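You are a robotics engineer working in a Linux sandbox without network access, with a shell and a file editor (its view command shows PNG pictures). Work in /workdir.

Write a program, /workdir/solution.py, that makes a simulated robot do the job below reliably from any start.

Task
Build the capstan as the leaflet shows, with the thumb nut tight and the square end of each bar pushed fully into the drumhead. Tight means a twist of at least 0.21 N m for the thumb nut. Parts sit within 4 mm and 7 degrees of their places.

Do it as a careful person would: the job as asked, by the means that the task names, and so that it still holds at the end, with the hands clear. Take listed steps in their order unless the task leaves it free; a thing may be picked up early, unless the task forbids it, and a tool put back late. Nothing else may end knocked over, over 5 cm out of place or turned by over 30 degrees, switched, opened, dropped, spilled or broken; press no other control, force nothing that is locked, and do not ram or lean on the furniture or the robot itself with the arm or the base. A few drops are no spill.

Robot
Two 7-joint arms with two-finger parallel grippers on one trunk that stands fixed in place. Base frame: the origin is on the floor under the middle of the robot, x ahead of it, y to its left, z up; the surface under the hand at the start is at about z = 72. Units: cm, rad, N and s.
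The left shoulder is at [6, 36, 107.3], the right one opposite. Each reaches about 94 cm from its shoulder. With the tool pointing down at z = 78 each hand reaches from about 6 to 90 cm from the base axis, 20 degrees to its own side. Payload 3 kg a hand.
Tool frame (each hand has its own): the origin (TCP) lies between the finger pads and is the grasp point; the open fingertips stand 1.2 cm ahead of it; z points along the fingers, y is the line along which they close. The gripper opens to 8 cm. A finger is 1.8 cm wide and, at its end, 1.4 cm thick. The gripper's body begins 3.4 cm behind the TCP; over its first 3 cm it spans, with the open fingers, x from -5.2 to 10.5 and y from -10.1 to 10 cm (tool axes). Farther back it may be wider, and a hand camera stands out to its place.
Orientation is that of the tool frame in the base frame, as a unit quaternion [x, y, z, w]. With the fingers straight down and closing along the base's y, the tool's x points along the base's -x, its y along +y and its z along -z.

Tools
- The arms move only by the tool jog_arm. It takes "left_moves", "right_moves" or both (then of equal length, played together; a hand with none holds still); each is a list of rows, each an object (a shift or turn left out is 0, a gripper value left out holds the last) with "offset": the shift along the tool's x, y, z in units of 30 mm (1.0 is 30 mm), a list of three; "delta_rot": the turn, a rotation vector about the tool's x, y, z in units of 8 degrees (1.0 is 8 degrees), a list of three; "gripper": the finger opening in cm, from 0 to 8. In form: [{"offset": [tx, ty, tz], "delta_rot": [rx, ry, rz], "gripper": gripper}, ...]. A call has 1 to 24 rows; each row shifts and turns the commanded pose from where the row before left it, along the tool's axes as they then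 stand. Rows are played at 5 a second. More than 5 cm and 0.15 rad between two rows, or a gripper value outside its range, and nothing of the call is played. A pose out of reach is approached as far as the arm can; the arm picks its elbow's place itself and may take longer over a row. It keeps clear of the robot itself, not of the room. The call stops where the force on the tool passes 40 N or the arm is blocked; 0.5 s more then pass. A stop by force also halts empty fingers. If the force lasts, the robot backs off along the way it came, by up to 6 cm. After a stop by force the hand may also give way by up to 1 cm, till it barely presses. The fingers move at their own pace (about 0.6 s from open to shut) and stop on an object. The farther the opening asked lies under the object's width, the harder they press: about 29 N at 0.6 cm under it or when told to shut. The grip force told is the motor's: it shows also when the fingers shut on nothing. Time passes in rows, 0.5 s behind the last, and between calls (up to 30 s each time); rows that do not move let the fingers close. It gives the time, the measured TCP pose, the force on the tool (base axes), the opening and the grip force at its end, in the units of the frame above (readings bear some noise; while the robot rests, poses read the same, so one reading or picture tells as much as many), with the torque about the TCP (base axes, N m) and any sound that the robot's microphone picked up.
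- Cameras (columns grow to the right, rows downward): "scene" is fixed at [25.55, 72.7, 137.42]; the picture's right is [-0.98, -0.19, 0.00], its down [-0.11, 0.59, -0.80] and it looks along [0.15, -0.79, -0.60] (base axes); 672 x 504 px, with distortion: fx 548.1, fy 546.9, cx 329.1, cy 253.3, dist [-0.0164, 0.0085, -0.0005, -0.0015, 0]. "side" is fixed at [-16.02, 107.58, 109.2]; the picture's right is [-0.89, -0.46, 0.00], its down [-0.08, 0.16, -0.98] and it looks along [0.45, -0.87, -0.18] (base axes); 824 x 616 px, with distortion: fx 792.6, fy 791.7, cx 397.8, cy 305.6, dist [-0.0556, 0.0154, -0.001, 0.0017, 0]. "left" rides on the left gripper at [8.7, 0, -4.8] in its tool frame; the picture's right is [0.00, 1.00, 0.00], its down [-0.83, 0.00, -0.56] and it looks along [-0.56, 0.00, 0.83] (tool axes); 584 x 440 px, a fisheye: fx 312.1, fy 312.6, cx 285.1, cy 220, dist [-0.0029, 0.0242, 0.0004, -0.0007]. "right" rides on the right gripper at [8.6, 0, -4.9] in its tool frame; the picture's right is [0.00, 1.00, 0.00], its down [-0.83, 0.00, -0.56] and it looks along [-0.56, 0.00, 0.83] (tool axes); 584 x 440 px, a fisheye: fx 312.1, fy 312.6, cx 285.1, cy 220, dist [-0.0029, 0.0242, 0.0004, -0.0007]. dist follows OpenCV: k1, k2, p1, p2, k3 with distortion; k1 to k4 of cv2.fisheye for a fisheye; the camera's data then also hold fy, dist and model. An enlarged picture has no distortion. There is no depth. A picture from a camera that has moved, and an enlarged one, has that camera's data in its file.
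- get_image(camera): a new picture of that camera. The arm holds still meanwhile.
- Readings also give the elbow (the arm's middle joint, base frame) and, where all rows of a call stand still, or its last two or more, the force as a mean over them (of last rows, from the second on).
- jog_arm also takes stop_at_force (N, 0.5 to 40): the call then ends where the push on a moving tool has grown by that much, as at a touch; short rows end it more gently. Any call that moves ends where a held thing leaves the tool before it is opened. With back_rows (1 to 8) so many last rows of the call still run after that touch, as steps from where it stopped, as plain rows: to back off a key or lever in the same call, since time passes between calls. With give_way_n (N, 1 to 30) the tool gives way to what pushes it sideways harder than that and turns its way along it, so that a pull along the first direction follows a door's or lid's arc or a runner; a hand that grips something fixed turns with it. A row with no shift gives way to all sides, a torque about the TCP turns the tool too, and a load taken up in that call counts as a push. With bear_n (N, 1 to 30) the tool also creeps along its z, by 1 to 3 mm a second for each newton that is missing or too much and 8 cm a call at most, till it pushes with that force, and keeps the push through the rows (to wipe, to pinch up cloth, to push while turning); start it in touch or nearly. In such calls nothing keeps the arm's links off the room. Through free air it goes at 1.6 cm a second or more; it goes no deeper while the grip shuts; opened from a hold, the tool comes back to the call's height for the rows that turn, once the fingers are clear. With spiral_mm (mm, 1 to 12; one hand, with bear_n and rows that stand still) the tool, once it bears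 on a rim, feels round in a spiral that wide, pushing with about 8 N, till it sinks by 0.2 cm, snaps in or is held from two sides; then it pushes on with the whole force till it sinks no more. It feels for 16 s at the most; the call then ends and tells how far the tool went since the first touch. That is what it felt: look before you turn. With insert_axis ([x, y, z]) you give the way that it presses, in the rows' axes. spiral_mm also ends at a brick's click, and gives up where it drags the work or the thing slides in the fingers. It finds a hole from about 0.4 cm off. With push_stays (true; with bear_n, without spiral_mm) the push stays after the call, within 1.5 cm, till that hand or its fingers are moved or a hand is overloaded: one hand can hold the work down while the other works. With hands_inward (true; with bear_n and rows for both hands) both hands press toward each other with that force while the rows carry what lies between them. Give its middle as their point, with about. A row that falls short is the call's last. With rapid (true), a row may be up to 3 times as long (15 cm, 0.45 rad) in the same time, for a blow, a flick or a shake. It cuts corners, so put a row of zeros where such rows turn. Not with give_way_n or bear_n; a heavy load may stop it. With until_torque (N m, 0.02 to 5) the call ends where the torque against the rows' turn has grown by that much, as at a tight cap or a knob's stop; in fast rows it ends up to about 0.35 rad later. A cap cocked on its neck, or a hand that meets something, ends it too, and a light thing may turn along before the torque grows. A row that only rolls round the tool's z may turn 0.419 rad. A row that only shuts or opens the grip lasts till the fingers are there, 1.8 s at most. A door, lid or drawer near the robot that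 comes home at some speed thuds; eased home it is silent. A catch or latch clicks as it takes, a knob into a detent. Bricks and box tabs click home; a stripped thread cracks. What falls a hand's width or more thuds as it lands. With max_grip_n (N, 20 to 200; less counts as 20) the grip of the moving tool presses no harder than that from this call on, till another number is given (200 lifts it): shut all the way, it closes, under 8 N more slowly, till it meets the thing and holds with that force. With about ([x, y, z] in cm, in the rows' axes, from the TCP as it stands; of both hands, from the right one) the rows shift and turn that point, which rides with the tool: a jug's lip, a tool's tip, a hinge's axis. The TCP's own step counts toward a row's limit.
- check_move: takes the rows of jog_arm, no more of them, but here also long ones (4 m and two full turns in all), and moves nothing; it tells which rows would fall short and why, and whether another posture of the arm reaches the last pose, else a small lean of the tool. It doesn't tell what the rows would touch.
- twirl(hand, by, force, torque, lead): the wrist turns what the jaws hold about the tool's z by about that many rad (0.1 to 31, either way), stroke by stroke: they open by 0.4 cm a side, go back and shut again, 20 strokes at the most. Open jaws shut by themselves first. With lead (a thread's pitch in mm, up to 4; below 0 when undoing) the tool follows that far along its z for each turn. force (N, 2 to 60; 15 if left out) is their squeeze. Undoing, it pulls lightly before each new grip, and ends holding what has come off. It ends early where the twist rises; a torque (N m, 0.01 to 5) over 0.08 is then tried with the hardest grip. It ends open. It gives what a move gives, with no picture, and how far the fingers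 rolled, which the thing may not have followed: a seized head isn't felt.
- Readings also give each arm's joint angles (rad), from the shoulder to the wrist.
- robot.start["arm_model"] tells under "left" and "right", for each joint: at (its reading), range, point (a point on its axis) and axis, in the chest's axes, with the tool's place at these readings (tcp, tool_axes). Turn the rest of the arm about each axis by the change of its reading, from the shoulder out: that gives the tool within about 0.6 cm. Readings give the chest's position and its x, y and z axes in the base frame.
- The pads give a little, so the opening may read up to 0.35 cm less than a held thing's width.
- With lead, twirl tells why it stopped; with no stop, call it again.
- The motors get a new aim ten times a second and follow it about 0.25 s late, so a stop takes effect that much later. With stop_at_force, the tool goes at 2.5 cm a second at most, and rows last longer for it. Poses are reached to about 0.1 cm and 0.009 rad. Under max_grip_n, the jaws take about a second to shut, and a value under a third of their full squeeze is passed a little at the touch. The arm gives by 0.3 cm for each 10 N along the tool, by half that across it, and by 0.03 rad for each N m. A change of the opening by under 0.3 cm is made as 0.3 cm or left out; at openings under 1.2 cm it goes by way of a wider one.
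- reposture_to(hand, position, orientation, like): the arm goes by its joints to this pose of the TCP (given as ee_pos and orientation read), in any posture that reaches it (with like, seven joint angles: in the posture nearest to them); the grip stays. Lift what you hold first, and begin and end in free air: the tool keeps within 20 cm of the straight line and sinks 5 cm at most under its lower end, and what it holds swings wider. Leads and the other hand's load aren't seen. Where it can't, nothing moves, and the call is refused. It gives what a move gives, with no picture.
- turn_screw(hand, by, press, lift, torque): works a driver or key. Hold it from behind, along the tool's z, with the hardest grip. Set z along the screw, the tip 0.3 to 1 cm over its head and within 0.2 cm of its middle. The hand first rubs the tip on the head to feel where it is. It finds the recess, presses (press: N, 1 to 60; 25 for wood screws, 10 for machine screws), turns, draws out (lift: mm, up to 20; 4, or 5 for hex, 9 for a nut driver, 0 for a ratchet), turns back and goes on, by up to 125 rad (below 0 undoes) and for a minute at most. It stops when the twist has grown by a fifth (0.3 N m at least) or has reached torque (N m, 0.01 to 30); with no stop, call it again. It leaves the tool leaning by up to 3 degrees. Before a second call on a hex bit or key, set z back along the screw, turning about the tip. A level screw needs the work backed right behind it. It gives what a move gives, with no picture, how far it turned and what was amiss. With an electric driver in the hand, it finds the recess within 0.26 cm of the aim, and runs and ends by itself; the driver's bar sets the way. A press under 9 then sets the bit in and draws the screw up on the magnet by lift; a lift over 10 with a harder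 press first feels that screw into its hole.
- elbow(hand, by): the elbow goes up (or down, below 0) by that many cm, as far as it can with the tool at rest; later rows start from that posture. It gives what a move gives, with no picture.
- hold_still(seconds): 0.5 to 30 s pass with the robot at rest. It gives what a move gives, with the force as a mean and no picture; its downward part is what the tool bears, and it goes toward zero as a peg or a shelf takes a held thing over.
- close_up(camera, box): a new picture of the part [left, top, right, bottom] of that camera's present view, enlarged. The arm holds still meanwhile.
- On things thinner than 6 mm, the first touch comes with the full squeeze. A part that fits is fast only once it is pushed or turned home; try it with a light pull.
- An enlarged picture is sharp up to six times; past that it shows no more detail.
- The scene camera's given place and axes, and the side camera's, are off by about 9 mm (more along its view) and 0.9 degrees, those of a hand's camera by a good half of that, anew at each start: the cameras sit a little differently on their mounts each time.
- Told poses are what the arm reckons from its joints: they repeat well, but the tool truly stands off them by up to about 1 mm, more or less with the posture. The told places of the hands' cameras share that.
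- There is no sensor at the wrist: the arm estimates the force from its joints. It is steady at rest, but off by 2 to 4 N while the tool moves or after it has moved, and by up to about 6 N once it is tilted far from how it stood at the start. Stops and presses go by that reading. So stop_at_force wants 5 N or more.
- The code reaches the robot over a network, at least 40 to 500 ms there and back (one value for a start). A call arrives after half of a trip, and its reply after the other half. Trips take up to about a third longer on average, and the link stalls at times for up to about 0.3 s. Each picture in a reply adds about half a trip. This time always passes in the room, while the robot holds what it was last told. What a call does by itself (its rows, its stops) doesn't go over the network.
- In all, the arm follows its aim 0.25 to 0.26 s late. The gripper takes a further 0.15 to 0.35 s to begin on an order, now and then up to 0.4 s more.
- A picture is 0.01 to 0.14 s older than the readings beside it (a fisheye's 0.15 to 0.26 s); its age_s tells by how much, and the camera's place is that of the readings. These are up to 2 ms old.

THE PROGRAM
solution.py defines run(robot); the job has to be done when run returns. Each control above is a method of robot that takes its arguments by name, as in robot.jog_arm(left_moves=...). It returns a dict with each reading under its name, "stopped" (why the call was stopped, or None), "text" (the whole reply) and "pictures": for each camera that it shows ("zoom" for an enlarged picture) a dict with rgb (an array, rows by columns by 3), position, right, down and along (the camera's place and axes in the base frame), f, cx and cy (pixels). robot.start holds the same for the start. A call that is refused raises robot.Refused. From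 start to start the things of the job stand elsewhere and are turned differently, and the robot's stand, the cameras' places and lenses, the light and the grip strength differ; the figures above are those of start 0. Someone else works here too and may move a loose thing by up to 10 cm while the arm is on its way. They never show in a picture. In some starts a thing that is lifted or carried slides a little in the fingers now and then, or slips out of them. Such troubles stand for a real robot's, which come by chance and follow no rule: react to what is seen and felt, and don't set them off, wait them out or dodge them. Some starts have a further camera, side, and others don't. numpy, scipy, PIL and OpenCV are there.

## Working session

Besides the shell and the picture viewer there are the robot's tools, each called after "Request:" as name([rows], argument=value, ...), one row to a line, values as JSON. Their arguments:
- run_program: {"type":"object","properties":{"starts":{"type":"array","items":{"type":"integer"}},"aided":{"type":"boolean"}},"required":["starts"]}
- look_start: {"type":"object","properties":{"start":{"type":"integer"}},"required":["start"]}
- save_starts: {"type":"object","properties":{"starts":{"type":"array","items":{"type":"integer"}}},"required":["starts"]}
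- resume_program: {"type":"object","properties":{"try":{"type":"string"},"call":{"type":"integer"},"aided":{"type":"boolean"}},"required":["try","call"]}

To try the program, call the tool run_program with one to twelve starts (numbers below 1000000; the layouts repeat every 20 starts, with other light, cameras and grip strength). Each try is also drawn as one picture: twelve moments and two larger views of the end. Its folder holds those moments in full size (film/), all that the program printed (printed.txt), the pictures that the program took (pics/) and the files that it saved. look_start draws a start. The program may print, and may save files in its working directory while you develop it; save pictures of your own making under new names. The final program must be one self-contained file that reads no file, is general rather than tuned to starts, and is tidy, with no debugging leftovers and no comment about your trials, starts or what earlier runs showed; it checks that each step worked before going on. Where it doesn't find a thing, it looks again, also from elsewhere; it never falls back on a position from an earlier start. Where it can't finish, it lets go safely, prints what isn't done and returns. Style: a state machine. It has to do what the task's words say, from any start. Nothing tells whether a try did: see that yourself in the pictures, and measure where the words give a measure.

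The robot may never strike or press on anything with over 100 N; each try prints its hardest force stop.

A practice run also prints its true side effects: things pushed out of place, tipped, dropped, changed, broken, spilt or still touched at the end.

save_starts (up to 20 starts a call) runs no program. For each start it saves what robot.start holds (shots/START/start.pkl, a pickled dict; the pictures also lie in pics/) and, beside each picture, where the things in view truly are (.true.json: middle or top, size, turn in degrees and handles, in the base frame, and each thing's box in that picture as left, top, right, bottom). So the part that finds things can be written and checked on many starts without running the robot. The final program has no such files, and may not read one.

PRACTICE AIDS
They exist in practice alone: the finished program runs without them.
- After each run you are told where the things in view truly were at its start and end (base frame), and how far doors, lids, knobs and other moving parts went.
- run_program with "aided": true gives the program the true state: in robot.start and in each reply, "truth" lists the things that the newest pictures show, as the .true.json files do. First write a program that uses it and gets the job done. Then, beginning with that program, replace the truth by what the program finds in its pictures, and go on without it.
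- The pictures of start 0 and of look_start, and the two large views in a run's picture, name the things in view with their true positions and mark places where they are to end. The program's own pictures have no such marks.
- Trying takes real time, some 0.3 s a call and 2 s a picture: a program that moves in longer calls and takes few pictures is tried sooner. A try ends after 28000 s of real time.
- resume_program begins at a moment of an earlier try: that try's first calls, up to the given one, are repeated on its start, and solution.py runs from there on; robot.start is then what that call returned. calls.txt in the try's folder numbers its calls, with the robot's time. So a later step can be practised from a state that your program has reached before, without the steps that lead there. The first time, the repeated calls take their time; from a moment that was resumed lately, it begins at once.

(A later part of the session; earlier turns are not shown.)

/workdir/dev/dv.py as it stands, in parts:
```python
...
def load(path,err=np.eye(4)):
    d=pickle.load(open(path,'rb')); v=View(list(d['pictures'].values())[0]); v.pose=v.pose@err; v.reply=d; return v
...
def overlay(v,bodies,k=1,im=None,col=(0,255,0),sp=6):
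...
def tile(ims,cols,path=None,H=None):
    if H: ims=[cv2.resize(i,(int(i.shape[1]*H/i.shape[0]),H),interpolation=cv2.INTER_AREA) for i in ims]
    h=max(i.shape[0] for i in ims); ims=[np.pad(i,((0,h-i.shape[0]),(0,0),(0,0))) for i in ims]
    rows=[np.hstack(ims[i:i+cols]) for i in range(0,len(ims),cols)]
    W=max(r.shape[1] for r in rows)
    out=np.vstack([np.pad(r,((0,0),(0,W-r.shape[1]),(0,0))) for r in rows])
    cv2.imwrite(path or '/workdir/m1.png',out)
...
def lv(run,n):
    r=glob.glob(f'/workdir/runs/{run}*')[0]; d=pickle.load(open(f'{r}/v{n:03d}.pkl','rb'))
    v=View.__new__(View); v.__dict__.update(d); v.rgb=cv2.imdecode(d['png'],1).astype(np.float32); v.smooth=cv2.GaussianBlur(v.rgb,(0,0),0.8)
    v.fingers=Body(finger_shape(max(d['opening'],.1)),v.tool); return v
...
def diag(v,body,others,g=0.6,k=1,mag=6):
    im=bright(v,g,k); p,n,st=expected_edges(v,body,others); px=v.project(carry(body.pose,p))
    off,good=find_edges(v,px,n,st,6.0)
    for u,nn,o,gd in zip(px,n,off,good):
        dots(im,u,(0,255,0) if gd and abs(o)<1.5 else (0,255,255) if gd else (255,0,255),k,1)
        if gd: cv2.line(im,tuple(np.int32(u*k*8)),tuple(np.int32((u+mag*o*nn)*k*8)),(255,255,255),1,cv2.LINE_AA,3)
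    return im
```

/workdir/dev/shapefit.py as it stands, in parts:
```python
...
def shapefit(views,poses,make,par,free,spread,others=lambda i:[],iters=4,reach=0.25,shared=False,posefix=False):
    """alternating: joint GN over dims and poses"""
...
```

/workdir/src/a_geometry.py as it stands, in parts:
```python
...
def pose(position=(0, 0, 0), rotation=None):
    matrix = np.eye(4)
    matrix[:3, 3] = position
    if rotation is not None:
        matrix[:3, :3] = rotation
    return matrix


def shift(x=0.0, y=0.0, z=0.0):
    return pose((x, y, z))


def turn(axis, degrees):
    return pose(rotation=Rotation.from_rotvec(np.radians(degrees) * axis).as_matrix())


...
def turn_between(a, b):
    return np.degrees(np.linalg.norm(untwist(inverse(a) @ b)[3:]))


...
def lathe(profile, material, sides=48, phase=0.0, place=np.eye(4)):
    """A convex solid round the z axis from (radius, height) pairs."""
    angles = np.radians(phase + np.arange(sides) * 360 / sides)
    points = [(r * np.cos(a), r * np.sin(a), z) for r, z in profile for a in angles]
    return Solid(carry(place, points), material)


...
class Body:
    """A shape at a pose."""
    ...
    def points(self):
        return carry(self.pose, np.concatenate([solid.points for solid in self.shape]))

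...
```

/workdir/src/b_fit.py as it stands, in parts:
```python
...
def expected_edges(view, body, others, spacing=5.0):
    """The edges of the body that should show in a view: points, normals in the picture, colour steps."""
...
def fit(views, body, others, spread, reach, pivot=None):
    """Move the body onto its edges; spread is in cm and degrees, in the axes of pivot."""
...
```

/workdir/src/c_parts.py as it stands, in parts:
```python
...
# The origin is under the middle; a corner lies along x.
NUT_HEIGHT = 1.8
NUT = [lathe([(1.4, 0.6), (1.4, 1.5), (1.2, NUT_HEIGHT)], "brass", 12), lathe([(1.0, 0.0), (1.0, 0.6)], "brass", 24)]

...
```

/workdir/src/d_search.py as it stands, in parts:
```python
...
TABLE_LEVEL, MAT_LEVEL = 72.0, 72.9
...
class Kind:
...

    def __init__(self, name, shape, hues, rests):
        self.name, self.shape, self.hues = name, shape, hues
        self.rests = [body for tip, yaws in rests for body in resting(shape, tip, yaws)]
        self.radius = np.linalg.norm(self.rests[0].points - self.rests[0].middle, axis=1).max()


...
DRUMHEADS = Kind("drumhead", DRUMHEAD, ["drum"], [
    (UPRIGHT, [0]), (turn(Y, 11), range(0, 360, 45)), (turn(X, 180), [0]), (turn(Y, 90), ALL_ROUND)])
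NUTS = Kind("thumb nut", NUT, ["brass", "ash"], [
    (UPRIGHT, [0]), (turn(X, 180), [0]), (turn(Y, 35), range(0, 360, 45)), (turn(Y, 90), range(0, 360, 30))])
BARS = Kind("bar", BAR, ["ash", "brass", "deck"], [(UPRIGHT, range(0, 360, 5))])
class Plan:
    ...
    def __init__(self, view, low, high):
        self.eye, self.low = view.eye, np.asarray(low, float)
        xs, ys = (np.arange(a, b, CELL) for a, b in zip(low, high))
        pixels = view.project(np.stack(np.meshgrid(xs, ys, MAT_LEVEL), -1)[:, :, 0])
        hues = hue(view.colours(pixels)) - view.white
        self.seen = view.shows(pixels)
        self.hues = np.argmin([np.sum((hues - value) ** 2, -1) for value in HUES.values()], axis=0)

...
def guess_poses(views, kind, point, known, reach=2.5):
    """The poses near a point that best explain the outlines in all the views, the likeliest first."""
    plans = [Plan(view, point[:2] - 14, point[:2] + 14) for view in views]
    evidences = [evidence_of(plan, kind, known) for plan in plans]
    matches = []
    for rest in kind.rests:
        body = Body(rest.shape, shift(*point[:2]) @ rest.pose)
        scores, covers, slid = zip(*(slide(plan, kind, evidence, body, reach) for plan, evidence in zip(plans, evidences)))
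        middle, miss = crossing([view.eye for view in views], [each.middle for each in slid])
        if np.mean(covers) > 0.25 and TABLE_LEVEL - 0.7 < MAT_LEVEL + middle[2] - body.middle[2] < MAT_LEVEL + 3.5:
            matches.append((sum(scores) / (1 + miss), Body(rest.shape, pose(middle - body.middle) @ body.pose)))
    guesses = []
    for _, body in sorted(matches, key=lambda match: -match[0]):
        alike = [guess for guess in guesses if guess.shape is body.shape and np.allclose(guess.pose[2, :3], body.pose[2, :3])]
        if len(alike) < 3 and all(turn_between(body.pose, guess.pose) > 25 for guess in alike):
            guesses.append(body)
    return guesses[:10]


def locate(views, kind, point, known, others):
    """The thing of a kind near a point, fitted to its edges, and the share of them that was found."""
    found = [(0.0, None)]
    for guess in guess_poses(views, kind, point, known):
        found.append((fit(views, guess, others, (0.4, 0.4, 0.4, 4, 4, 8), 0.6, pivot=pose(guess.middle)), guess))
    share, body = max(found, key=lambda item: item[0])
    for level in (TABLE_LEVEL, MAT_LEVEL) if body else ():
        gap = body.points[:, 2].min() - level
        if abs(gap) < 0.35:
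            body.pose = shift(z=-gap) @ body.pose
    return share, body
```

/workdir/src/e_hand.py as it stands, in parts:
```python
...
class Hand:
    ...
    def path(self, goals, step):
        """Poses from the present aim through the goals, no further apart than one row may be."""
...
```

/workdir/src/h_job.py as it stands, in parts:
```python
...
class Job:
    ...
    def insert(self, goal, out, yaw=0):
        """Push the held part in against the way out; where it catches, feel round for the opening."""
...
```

View /workdir/m1.png

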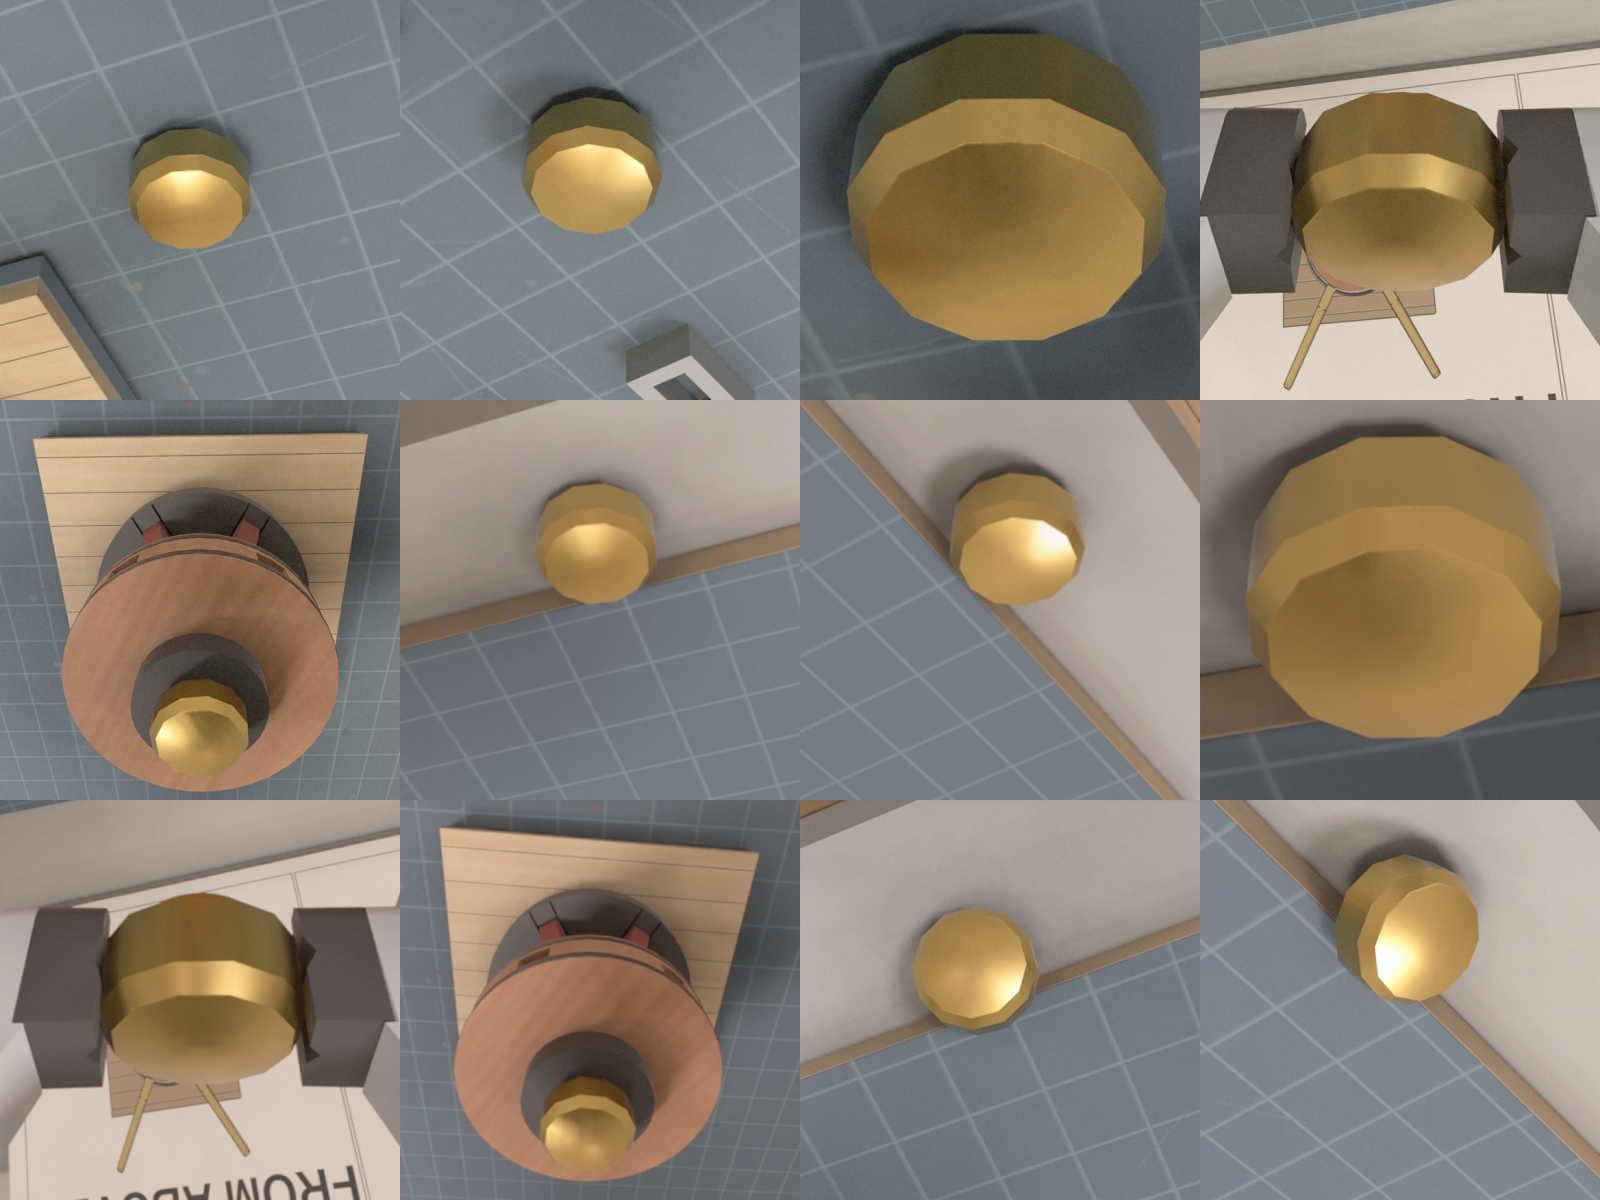

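```bash
cd /workdir; cat dev/shapefit.py; ls runs/026_start5/*.json runs/026_start5/film 2>/dev/null | head; python3 - <<'E'
import json,glob
for s in (5,9,13,19,4):
  for f in glob.glob(f'/workdir/shots/{s}/pics/*.true.json'):
    for t in json.load(open(f))['things']:
        if t['name'] in('thumb nut',) or (t['name']=='drumhead' and s in(4,19)): print(s,f[-18:],t)
E
```

```text
from dv import *
from scipy.spatial import cKDTree
def shapefit(views,poses,make,par,free,spread,others=lambda i:[],iters=4,reach=0.25,shared=False,posefix=False):
    """alternating: joint GN over dims and poses"""
    par=dict(par); poses=list(poses); sp=np.array(spread)*np.repeat([1,np.pi/180],3); fr=np.nonzero(sp)[0]
    for it in range(iters):
        shape=make(**par); data=[]
        for i,(v,T) in enumerate(zip(views,poses)):
            b=Body(shape,T); p,n,s=expected_edges(v,b,others(i),3)
            P=carry(T,p); px=v.project(P); w=max(3,reach*0.5**it*v.focal[0]/np.linalg.norm(P.mean(0)-v.eye))
            o,g=find_edges(v,px,n,s,w); data.append((p[g],n[g],px[g],o[g],w))
        shapes=[make(**{**par,k:par[k]+0.01}) for k in free]
        rows=[];res=[];sc=[]
        npose=1 if shared else len(views)
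        for i,(v,T) in enumerate(zip(views,poses)):
            p,n,px,o,w=data[i]; J=np.zeros((len(p),len(free)+len(fr)*npose))
            e=carry(inverse(T),v.eye)
            def dense(sh):
                q,t=(np.concatenate(a) for a in zip(*[s.outline(e,T[2,:3],0.01) for s in sh])); return q,t
            for k,sh in enumerate(shapes):
                q,t=dense(sh); _,j=cKDTree(q).query(p); qq=q[j]+t[j]*np.sum((p-q[j])*t[j],1)[:,None]
                J[:,k]=np.sum((v.project(carry(T,qq))-px)*n,1)/0.01
            for k,a in enumerate(fr):
                st=np.zeros(6); st[a]=1e-4
                J[:,len(free)+(0 if shared else i*len(fr))+k]=np.sum((v.project(carry(T@twist(st),p))-px)*n,1)/1e-4
            rows.append(J);res.append(o);sc.append(np.full(len(o),max(0.6,w/4)))
        J=np.vstack(rows);r=np.concatenate(res);sc=np.concatenate(sc); x=np.zeros(J.shape[1])
        pr=np.r_[np.full(len(free),0.3),np.tile(sp[fr],npose)]
        for _ in range(10):
            w=1/(1+((r-J@x)/sc)**2)**2/sc**2
            H=J.T@(J*w[:,None])+np.diag(1/pr**2); x=np.linalg.solve(H,J.T@(w*r))
        for k,nm in enumerate(free): par[nm]+=x[k]
        for i in range(len(views)):
            st=np.zeros(6); o=len(free)+(0 if shared else i*len(fr)); st[fr]=x[o:o+len(fr)]; poses[i]=poses[i]@twist(st)
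        sd=np.sqrt(np.diag(np.linalg.inv(H)))
    print('med res',np.median(np.abs(r-J@x)).round(3),{k:f'{par[k]:.3f}+-{sd[i]:.3f}' for i,k in enumerate(free)})
    return par,poses
runs/026_start5/film:
00_0s.png
01_28s.png
02_57s.png
03_80s.png
04_105s.png
05_135s.png
06_159s.png
07_198s.png
08_251s.png
5 000_side.true.json {'name': 'thumb nut', 'centre': [38.3, 21.8, 73.2], 'size': [2.8, 2.8, 1.8], 'yaw': -85.0, 'tilt': 37, 'foot_top_z': [71.4, 75.0], 'box': [459, 508, 493, 543]}
5 00_scene.true.json {'name': 'thumb nut', 'centre': [38.3, 21.8, 73.2], 'size': [2.8, 2.8, 1.8], 'yaw': -85.0, 'tilt': 37, 'foot_top_z': [71.4, 75.0], 'box': [422, 305, 440, 324]}
5 00_right.true.json {'name': 'thumb nut', 'centre': [38.3, 21.8, 73.2], 'size': [2.8, 2.8, 1.8], 'yaw': -85.0, 'tilt': 37, 'foot_top_z': [71.4, 75.0], 'box': [531, 4, 562, 39]}
5 000_left.true.json {'name': 'thumb nut', 'centre': [38.3, 21.8, 73.2], 'size': [2.8, 2.8, 1.8], 'yaw': -85.0, 'tilt': 37, 'foot_top_z': [71.4, 75.0], 'box': [128, -13, 162, 17]}
9 000_side.true.json {'name': 'thumb nut', 'centre': [38.3, -1.6, 73.2], 'size': [2.8, 2.8, 1.8], 'yaw': 122.0, 'tilt': 34, 'foot_top_z': [71.4, 75.0], 'box': [439, 378, 450, 389]}
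9 00_scene.true.json {'name': 'thumb nut', 'centre': [38.3, -1.6, 73.2], 'size': [2.8, 2.8, 1.8], 'yaw': 122.0, 'tilt': 34, 'foot_top_z': [71.4, 75.0], 'box': [374, 385, 395, 408]}
9 00_right.true.json {'name': 'thumb nut', 'centre': [38.3, -1.6, 73.2], 'size': [2.8, 2.8, 1.8], 'yaw': 122.0, 'tilt': 34, 'foot_top_z': [71.4, 75.0], 'box': [530, -27, 562, 6]}
9 000_left.true.json {'name': 'thumb nut', 'centre': [38.3, -1.6, 73.2], 'size': [2.8, 2.8, 1.8], 'yaw': 122.0, 'tilt': 34, 'foot_top_z': [71.4, 75.0], 'box': [98, -106, 138, -73]}
13 000_side.true.json {'name': 'thumb nut', 'centre': [61.2, 15.9, 73.8], 'size': [2.8, 2.8, 1.8], 'yaw': 59.0, 'tilt': 0, 'foot_top_z': [72.9, 74.7], 'box': [361, 426, 389, 449]}
13 00_scene.true.json {'name': 'thumb nut', 'centre': [61.2, 15.9, 73.8], 'size': [2.8, 2.8, 1.8], 'yaw': 59.0, 'tilt': 0, 'foot_top_z': [72.9, 74.7], 'box': [302, 312, 320, 330]}
13 00_right.true.json {'name': 'thumb nut', 'centre': [61.2, 15.9, 73.8], 'size': [2.8, 2.8, 1.8], 'yaw': 59.0, 'tilt': 0, 'foot_top_z': [72.9, 74.7], 'box': [535, 117, 559, 145]}
13 000_left.true.json {'name': 'thumb nut', 'centre': [61.2, 15.9, 73.8], 'size': [2.8, 2.8, 1.8], 'yaw': 59.0, 'tilt': 0, 'foot_top_z': [72.9, 74.7], 'box': [151, 176, 170, 198]}
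19 000_side.true.json {'name': 'drumhead', 'centre': [48.5, -0.6, 74.4], 'size': [8.8, 8.8, 3.3], 'yaw': -150.0, 'tilt': 10, 'foot_top_z': [71.7, 77.1], 'box': [429, 356, 488, 400]}
19 000_side.true.json {'name': 'thumb nut', 'centre': [47.9, 21.9, 72.9], 'size': [2.8, 2.8, 1.8], 'yaw': 153.0, 'tilt': 0, 'foot_top_z': [72.0, 73.8], 'box': [394, 450, 415, 470]}
19 00_scene.true.json {'name': 'drumhead', 'centre': [48.5, -0.6, 74.4], 'size': [8.8, 8.8, 3.3], 'yaw': -150.0, 'tilt': 10, 'foot_top_z': [71.7, 77.1], 'box': [375, 254, 430, 298]}
19 00_scene.true.json {'name': 'thumb nut', 'centre': [47.9, 21.9, 72.9], 'size': [2.8, 2.8, 1.8], 'yaw': 153.0, 'tilt': 0, 'foot_top_z': [72.0, 73.8], 'box': [462, 371, 484, 391]}
19 00_right.true.json {'name': 'drumhead', 'centre': [48.5, -0.6, 74.4], 'size': [8.8, 8.8, 3.3], 'yaw': -150.0, 'tilt': 10, 'foot_top_z': [71.7, 77.1], 'box': [482, -9, 570, 91]}
19 00_right.true.json {'name': 'thumb nut', 'centre': [47.9, 21.9, 72.9], 'size': [2.8, 2.8, 1.8], 'yaw': 153.0, 'tilt': 0, 'foot_top_z': [72.0, 73.8], 'box': [609, 59, 632, 89]}
19 000_left.true.json {'name': 'drumhead', 'centre': [48.5, -0.6, 74.4], 'size': [8.8, 8.8, 3.3], 'yaw': -150.0, 'tilt': 10, 'foot_top_z': [71.7, 77.1], 'box': [46, 34, 136, 132]}
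19 000_left.true.json {'name': 'thumb nut', 'centre': [47.9, 21.9, 72.9], 'size': [2.8, 2.8, 1.8], 'yaw': 153.0, 'tilt': 0, 'foot_top_z': [72.0, 73.8], 'box': [279, 45, 308, 72]}
4 000_side.true.json {'name': 'drumhead', 'centre': [28.9, 3.1, 74.5], 'size': [8.8, 8.8, 3.3], 'yaw': -72.0, 'tilt': 11, 'foot_top_z': [71.8, 77.1], 'box': [401, 376, 448, 405]}
4 000_side.true.json {'name': 'thumb nut', 'centre': [42.4, 10.5, 73.8], 'size': [2.8, 2.8, 1.8], 'yaw': 167.0, 'tilt': 0, 'foot_top_z': [72.9, 74.7], 'box': [339, 388, 353, 399]}
4 00_scene.true.json {'name': 'drumhead', 'centre': [28.9, 3.1, 74.5], 'size': [8.8, 8.8, 3.3], 'yaw': -72.0, 'tilt': 11, 'foot_top_z': [71.8, 77.1], 'box': [381, 318, 430, 364]}
4 00_scene.true.json {'name': 'thumb nut', 'centre': [42.4, 10.5, 73.8], 'size': [2.8, 2.8, 1.8], 'yaw': 167.0, 'tilt': 0, 'foot_top_z': [72.9, 74.7], 'box': [315, 332, 330, 346]}
4 00_right.true.json {'name': 'drumhead', 'centre': [28.9, 3.1, 74.5], 'size': [8.8, 8.8, 3.3], 'yaw': -72.0, 'tilt': 11, 'foot_top_z': [71.8, 77.1], 'box': [476, -116, 589, -8]}
4 00_right.true.json {'name': 'thumb nut', 'centre': [42.4, 10.5, 73.8], 'size': [2.8, 2.8, 1.8], 'yaw': 167.0, 'tilt': 0, 'foot_top_z': [72.9, 74.7], 'box': [544, 25, 571, 55]}
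4 000_left.true.json {'name': 'drumhead', 'centre': [28.9, 3.1, 74.5], 'size': [8.8, 8.8, 3.3], 'yaw': -72.0, 'tilt': 11, 'foot_top_z': [71.8, 77.1], 'box': [48, -133, 156, -65]}
4 000_left.true.json {'name': 'thumb nut', 'centre': [42.4, 10.5, 73.8], 'size': [2.8, 2.8, 1.8], 'yaw': 167.0, 'tilt': 0, 'foot_top_z': [72.9, 74.7], 'box': [162, -41, 197, -9]}
```

```bash
cd /workdir; cat > dev/t25.py <<'E'
import sys; sys.path.insert(0,'/workdir/dev')
from shapefit import *
# bright nut edges with own drawing to read dims
ims=[]
for run,ns,c,yaw in (('026_start13',(57,58,59),(61.25,16.03,72.9),-1.4),('026_start19',(59,60,61),(47.92,21.93,72.0),2.7)):
    vs=[lv(run,n) for n in ns]
    def make(lo,mid,top,r,rt): return [lathe([(r,lo),(r,mid),(rt,top)],'brass',12)]
    par=dict(lo=0.42,mid=1.32,top=1.62,r=1.4,rt=1.2)
    T=pose(c)@turn(Z,yaw)
    par,ps=shapefit(vs,[T]*3,make,par,['lo','mid','top','r','rt'],(0.2,0.2,0,0,0,3),shared=True,reach=0.15)
    print(ps[0][:3,3])
    for v in vs: ims.append(overlay(v,[Body(make(**par),ps[0])],sp=8))
tile(ims,3,H=520)
E
python3 dev/t25.py
```

```text
med res 0.462 {'lo': '0.367+-0.002', 'mid': '1.265+-0.002', 'top': '1.576+-0.001', 'r': '1.413+-0.001', 'rt': '1.207+-0.001'}
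[61.288 16.023 72.9  ]
med res 0.301 {'lo': '0.341+-0.003', 'mid': '1.253+-0.002', 'top': '1.554+-0.002', 'r': '1.413+-0.001', 'rt': '1.211+-0.001'}
[47.983 21.925 72.   ]
```

View /workdir/m1.png

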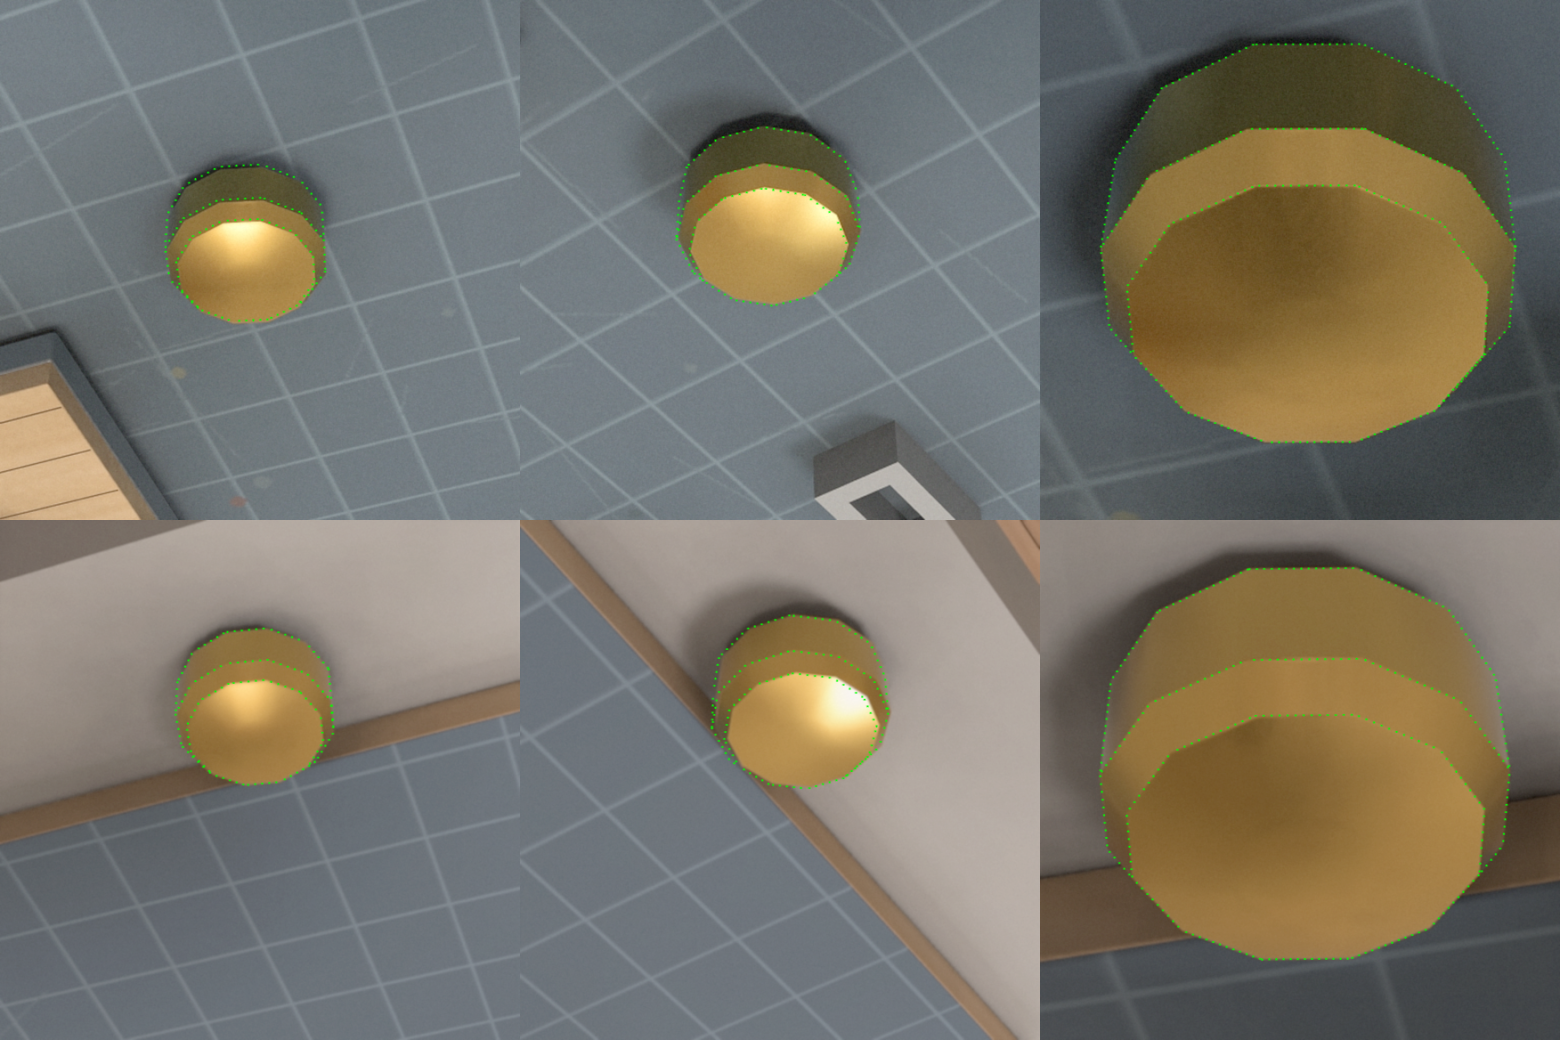

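```bash
cd /workdir; python3 - <<'E'
import re
p='src/c_parts.py'; s=open(p).read()
s=s.replace('''NUT_HEIGHT = 1.8
NUT = [lathe([(1.4, 0.6), (1.4, 1.5), (1.2, NUT_HEIGHT)], "brass", 12), lathe([(1.0, 0.0), (1.0, 0.6)], "brass", 24)]''',
'''NUT = [lathe([(1.41, 0.38), (1.41, 1.28), (1.21, 1.58)], "brass", 12), lathe([(1.0, 0.0), (1.0, 0.38)], "brass", 24)]''')
open(p,'w').write(s)
E
grep -n "NUT_HEIGHT" src/*.py
cat > dev/t26.py <<'E'
exec(open('/workdir/dev/dv.py').read())
ims=[]
for run,ns,kind,pt in (('026_start5',(99,100),NUTS,(38.3,21.8,74.)),('026_start19',(59,60),NUTS,(48.4,21.7,74.3)),('026_start13',(57,58),NUTS,(61.3,16.2,74.3))):
    vs=[lv(run,n) for n in ns]
    res=[]
    for g in guess_poses(vs,kind,np.array(pt),[]):
        p0=g.pose; sh=fit(vs,g,[],(0.4,0.4,0.4,4,4,8),0.6,pivot=pose(g.middle)); res.append((sh,g))
        print(run,round(sh,2),g.middle,p0[:3,2],g.pose[:3,2])
    sh,g=max(res,key=lambda r:r[0])
    for v in vs: ims.append(diag(v,g,[]))
tile(ims,3,H=520)
E
python3 dev/t26.py; awk '/CHOSE drumhead/{f=1} f{print}' runs/026_start4/printed.txt | head -30 | cut -c1-200
```

```text
026_start5 0.11 [38.309 21.723 73.213] [1. 0. 0.] [ 0.999 -0.031 -0.024]
026_start5 0.19 [38.387 21.725 73.214] [-1.  0.  0.] [-0.999  0.034  0.015]
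026_start5 0.26 [38.269 21.698 73.08 ] [0.574 0.    0.819] [0.561 0.001 0.828]
026_start5 0.14 [38.368 21.739 73.189] [ 0. -0. -1.] [ 0.    -0.008 -1.   ]
026_start5 0.12 [38.254 21.696 73.2  ] [0.866 0.5   0.   ] [ 0.845  0.534 -0.033]
026_start5 0.25 [38.319 21.728 73.148] [ 0.406 -0.406  0.819] [ 0.391 -0.386  0.836]
026_start5 0.16 [38.367 21.748 73.159] [0. 0. 1.] [-0.008  0.008  1.   ]
026_start5 0.32 [38.293 21.678 72.991] [0.406 0.406 0.819] [0.402 0.402 0.823]
026_start19 0.21 [47.964 21.947 72.875] [ 0. -0. -1.] [ 0.016  0.025 -1.   ]
026_start19 0.17 [47.943 21.915 72.754] [0.574 0.    0.819] [ 0.564 -0.037  0.825]
026_start19 0.14 [48.108 22.006 72.786] [-0.866 -0.5    0.   ] [-0.845 -0.535 -0.003]
026_start19 0.15 [48.105 21.984 72.747] [0.406 0.406 0.819] [0.408 0.408 0.817]
026_start19 0.14 [47.941 21.966 72.732] [ 0.406 -0.406  0.819] [ 0.419 -0.414  0.808]
026_start19 0.12 [47.863 22.091 72.835] [ 0.5   -0.866  0.   ] [ 0.447 -0.895 -0.006]
026_start19 0.11 [48.027 22.298 72.615] [-0. -1.  0.] [ 0.003 -1.    -0.01 ]
026_start19 0.56 [47.961 21.935 72.76 ] [0. 0. 1.] [0.    0.002 1.   ]
026_start13 0.33 [61.307 16.038 73.806] [ 0. -0. -1.] [ 0.029  0.023 -0.999]
026_start13 0.66 [61.307 16.031 73.672] [0. 0. 1.] [-0.001  0.002  1.   ]
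026_start13 0.15 [61.416 16.052 73.678] [-0.866 -0.5    0.   ] [-0.898 -0.44   0.022]
026_start13 0.13 [61.41  16.051 73.636] [1. 0. 0.] [ 0.999  0.034 -0.013]
026_start13 0.15 [61.301 16.003 73.653] [0.866 0.5   0.   ] [ 0.875  0.485 -0.009]
026_start13 0.26 [61.319 16.002 73.64 ] [-0.406 -0.406  0.819] [-0.419 -0.405  0.813]
026_start13 0.2 [61.271 16.061 73.637] [-0.    -0.574  0.819] [-0.037 -0.598  0.801]
026_start13 0.21 [61.245 16.009 73.734] [-0.406  0.406  0.819] [-0.4    0.398  0.826]
CHOSE drumhead 90 left [29.01  3.3  74.55]
    t319.2 l jog_a 2  p[51.98  1.73 89.11] a[-150.2   -0.6   -5.5] F[-2.  1. -1.] M[-0.12 -0.11 -0.03] w7.99 j[33 20 3 120 6 43 -119] 
    t322.9 l repos 0  p[26.95  5.08 89.2 ] a[-55.   -0.1   7.8] F[-1.  0.  0.] M[ 0.12  0.03 -0.04] w7.99 j[49 -6 7 156 1 39 0] 
    t324.0 l jog_a 2  p[26.97  5.05 88.96] a[-54.5  -0.    8.4] F[-1.  0.  1.] M[ 0.1  -0.12 -0.09] w7.99 j[49 -6 7 155 1 39 0] 
  look v053 left zoom
    t325.5 l jog_a 2  p[26.98  5.08 89.18] a[-54.5  -0.2   8.3] F[-2.  0.  1.] M[ 0.12 -0.13 -0.09] w7.99 j[49 -6 7 155 2 39 0] 
    t328.7 l repos 0  p[23.1   0.44 89.18] a[20.3 -0.1 -8.1] F[1. 0. 1.] M[ 0.05  0.1  -0.02] w7.99 j[58 -6 8 157 -15 29 99] 
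    t329.8 l jog_a 2  p[23.11  0.43 87.69] a[20.2  0.1 -8.1] F[-1.  0.  1.] M[ 0.07 -0.04 -0.16] w7.99 j[57 -3 8 157 -17 27 101] 
  look v054 left zoom
  fit#93 DRUMHEAD [53, 54] share 0.86 at [29.21  3.08 72.85] d [ 0.2  -0.08 -0.05] [ -0.  -11.2   0.2]
  fit#94 DRUMHEAD [53, 54] share 0.86 at [29.21  3.08 72.85] d [0.17 0.14 0.64] [-0.   0.2  0.5]
  fit#95 DRUMHEAD [53, 54] share 0.86 at [29.21  3.08 72.85] d [0.15 0.14 0.36] [ 8.  -2.8 -3.4]
  fit#96 DRUMHEAD [53, 54] share 0.87 at [29.21  3.08 72.85] d [-0.07 -0.06 -0.07] [-8.  -2.8  2.6]
  fit#97 DRUMHEAD [53, 54] share 0.88 at [28.79  3.1  75.01] d [-0.38  0.2  -0.01] [-0.1 11.1  0.8]
holes 11.25 0.024431761380558536
measured 0.8756613756613757 [28.79  3.1  75.01] -12.246046326682443 [ 0.19 -0.   -0.98] False
way 1000.0 left [ 0.    0.    3.6   0.81 -3.03 -0.  ] None
GRASP: the drumhead cannot be taken as it lies
  look v055 left wide
RECOVER: jog_arm was refused: 8.99 is not a number from 0 to 8
  look v056 left wide
RECOVER: jog_arm was refused: 8.99 is not a number from 0 to 8
```

View /workdir/m1.png

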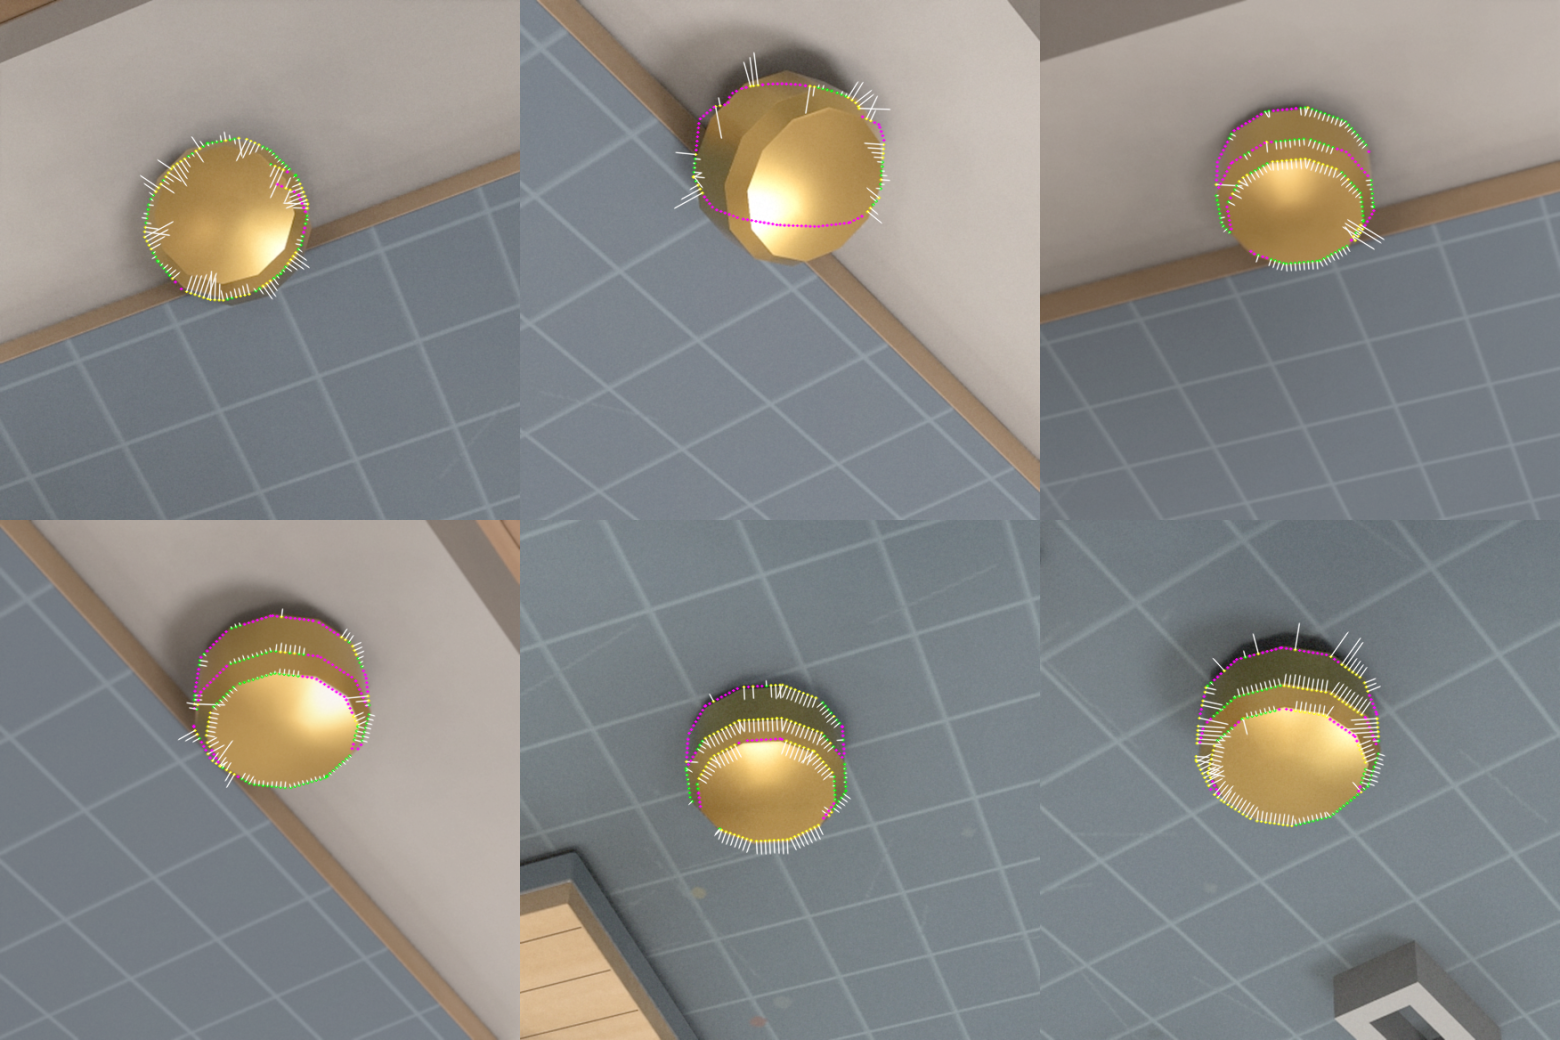

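```bash
cd /workdir; python3 - <<'E'
p='src/d_search.py'; s=open(p).read()
old=s[s.index('    guesses = []\n    for _, body in sorted(matches'):]
new='''    guesses = []
    for score, body in sorted(matches, key=lambda match: -match[0]):
        alike = [guess for guess in guesses if guess.shape is body.shape and np.allclose(guess.pose[2, :3], body.pose[2, :3])]
        distinct = len(alike) < kind.tries and all(turn_between(body.pose, guess.pose) > 25 for guess in alike)
        if distinct and score > 0.5 * max(match[0] for match in matches):
            guesses.append(body)
    return guesses


def locate(views, kind, point, known, others):
    """The thing of a kind near a point, fitted to its edges, and the share of them that was found."""
    found = [(0.0, 0.0, None)]
    for guess in guess_poses(views, kind, point, known):
        share = fit(views, guess, others, (0.4, 0.4, 0.4, 8, 8, 8), 0.6, pivot=pose(guess.middle))
        edges = sum(len(expected_edges(view, guess, others)[0]) for view in views)
        found.append((edges * share**3, share, guess))
    _, share, body = max(found, key=lambda item: item[0])
    for level in (TABLE_LEVEL, MAT_LEVEL) if body else ():
        gap = body.points[:, 2].min() - level
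        if abs(gap) < 0.35:
            body.pose = shift(z=-gap) @ body.pose
    return share, body
'''
s=s.replace(old,new)
s=s.replace('''    def __init__(self, name, shape, hues, rests):
        self.name, self.shape, self.hues = name, shape, hues''','''    def __init__(self, name, shape, hues, rests, tries=3):
        self.name, self.shape, self.hues, self.tries = name, shape, hues, tries''')
s=s.replace('''(turn(Y, 90), range(0, 360, 30))])''','''(turn(Y, 90), range(0, 360, 30))], tries=12)''')
open(p,'w').write(s)
E
cat > dev/t26.py <<'E'
exec(open('/workdir/dev/dv.py').read())
import time
ims=[]
_fit=fit
def fit(vs,g,*a,**k):
    p0=g.pose; sh=_fit(vs,g,*a,**k); n=sum(len(expected_edges(v,g,[])[0]) for v in vs)
    if sh>0.3: print('   ',round(sh,2),n,g.middle,p0[:3,2],g.pose[:3,2])
    return sh
for run,ns,kind,pt in (('026_start5',(99,100),NUTS,(38.3,21.8,74.)),('026_start19',(59,60),NUTS,(48.4,21.7,74.3)),('026_start13',(57,58),NUTS,(61.3,16.2,74.3)),('026_start4',(53,54),DRUMHEADS,(29,3.3,74.5))):
    vs=[lv(run,n) for n in ns]; t=time.time()
    print(run,len(guess_poses(vs,kind,np.array(pt),[])))
    sh,g=locate(vs,kind,np.array(pt),[],[]); print(' ->',sh,g.middle,g.pose[:3,2],time.time()-t)
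    for v in vs: ims.append(diag(v,g,[]))
tile(ims,4,H=400)
E
python3 dev/t26.py
```

```text
026_start5 22
    0.34 271 [38.288 21.708 73.094] [0.574 0.    0.819] [0.454 0.042 0.89 ]
    0.32 248 [38.296 21.678 72.988] [0.406 0.406 0.819] [0.401 0.404 0.823]
    0.32 283 [38.351 21.753 73.097] [0.    0.574 0.819] [-0.053  0.506  0.861]
    0.5 318 [38.376 21.752 73.126] [-0.574  0.     0.819] [-0.575  0.134  0.807]
    0.31 291 [38.344 21.725 73.099] [-0.406 -0.406  0.819] [-0.422 -0.435  0.795]
 -> 0.4968553459119497 [38.376 21.752 73.224] [-0.575  0.134  0.807] 2.079500436782837
026_start19 18
    0.56 423 [47.961 21.935 72.76 ] [0. 0. 1.] [0.    0.002 1.   ]
 -> 0.5566037735849056 [47.961 21.935 72.792] [0.    0.002 1.   ] 1.765085220336914
026_start13 22
    0.32 436 [61.308 16.037 73.806] [ 0. -0. -1.] [ 0.03   0.023 -0.999]
    0.66 437 [61.307 16.031 73.672] [0. 0. 1.] [-0.001  0.002  1.   ]
 -> 0.6559633027522935 [61.307 16.031 73.693] [-0.001  0.002  1.   ] 2.163137197494507
026_start4 4
    0.85 968 [28.887  3.083 74.471] [0. 0. 1.] [-0.194  0.     0.981]
    0.86 949 [28.887  3.084 74.468] [-0.191  0.     0.982] [-0.194 -0.     0.981]
    0.85 968 [28.886  3.082 74.47 ] [-0.135 -0.135  0.982] [-0.194  0.     0.981]
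    0.86 965 [28.886  3.084 74.471] [-0.135  0.135  0.982] [-0.194  0.     0.981]
 -> 0.8624612202688728 [28.886  3.084 74.473] [-0.194  0.     0.981] 1.910400152206421
```

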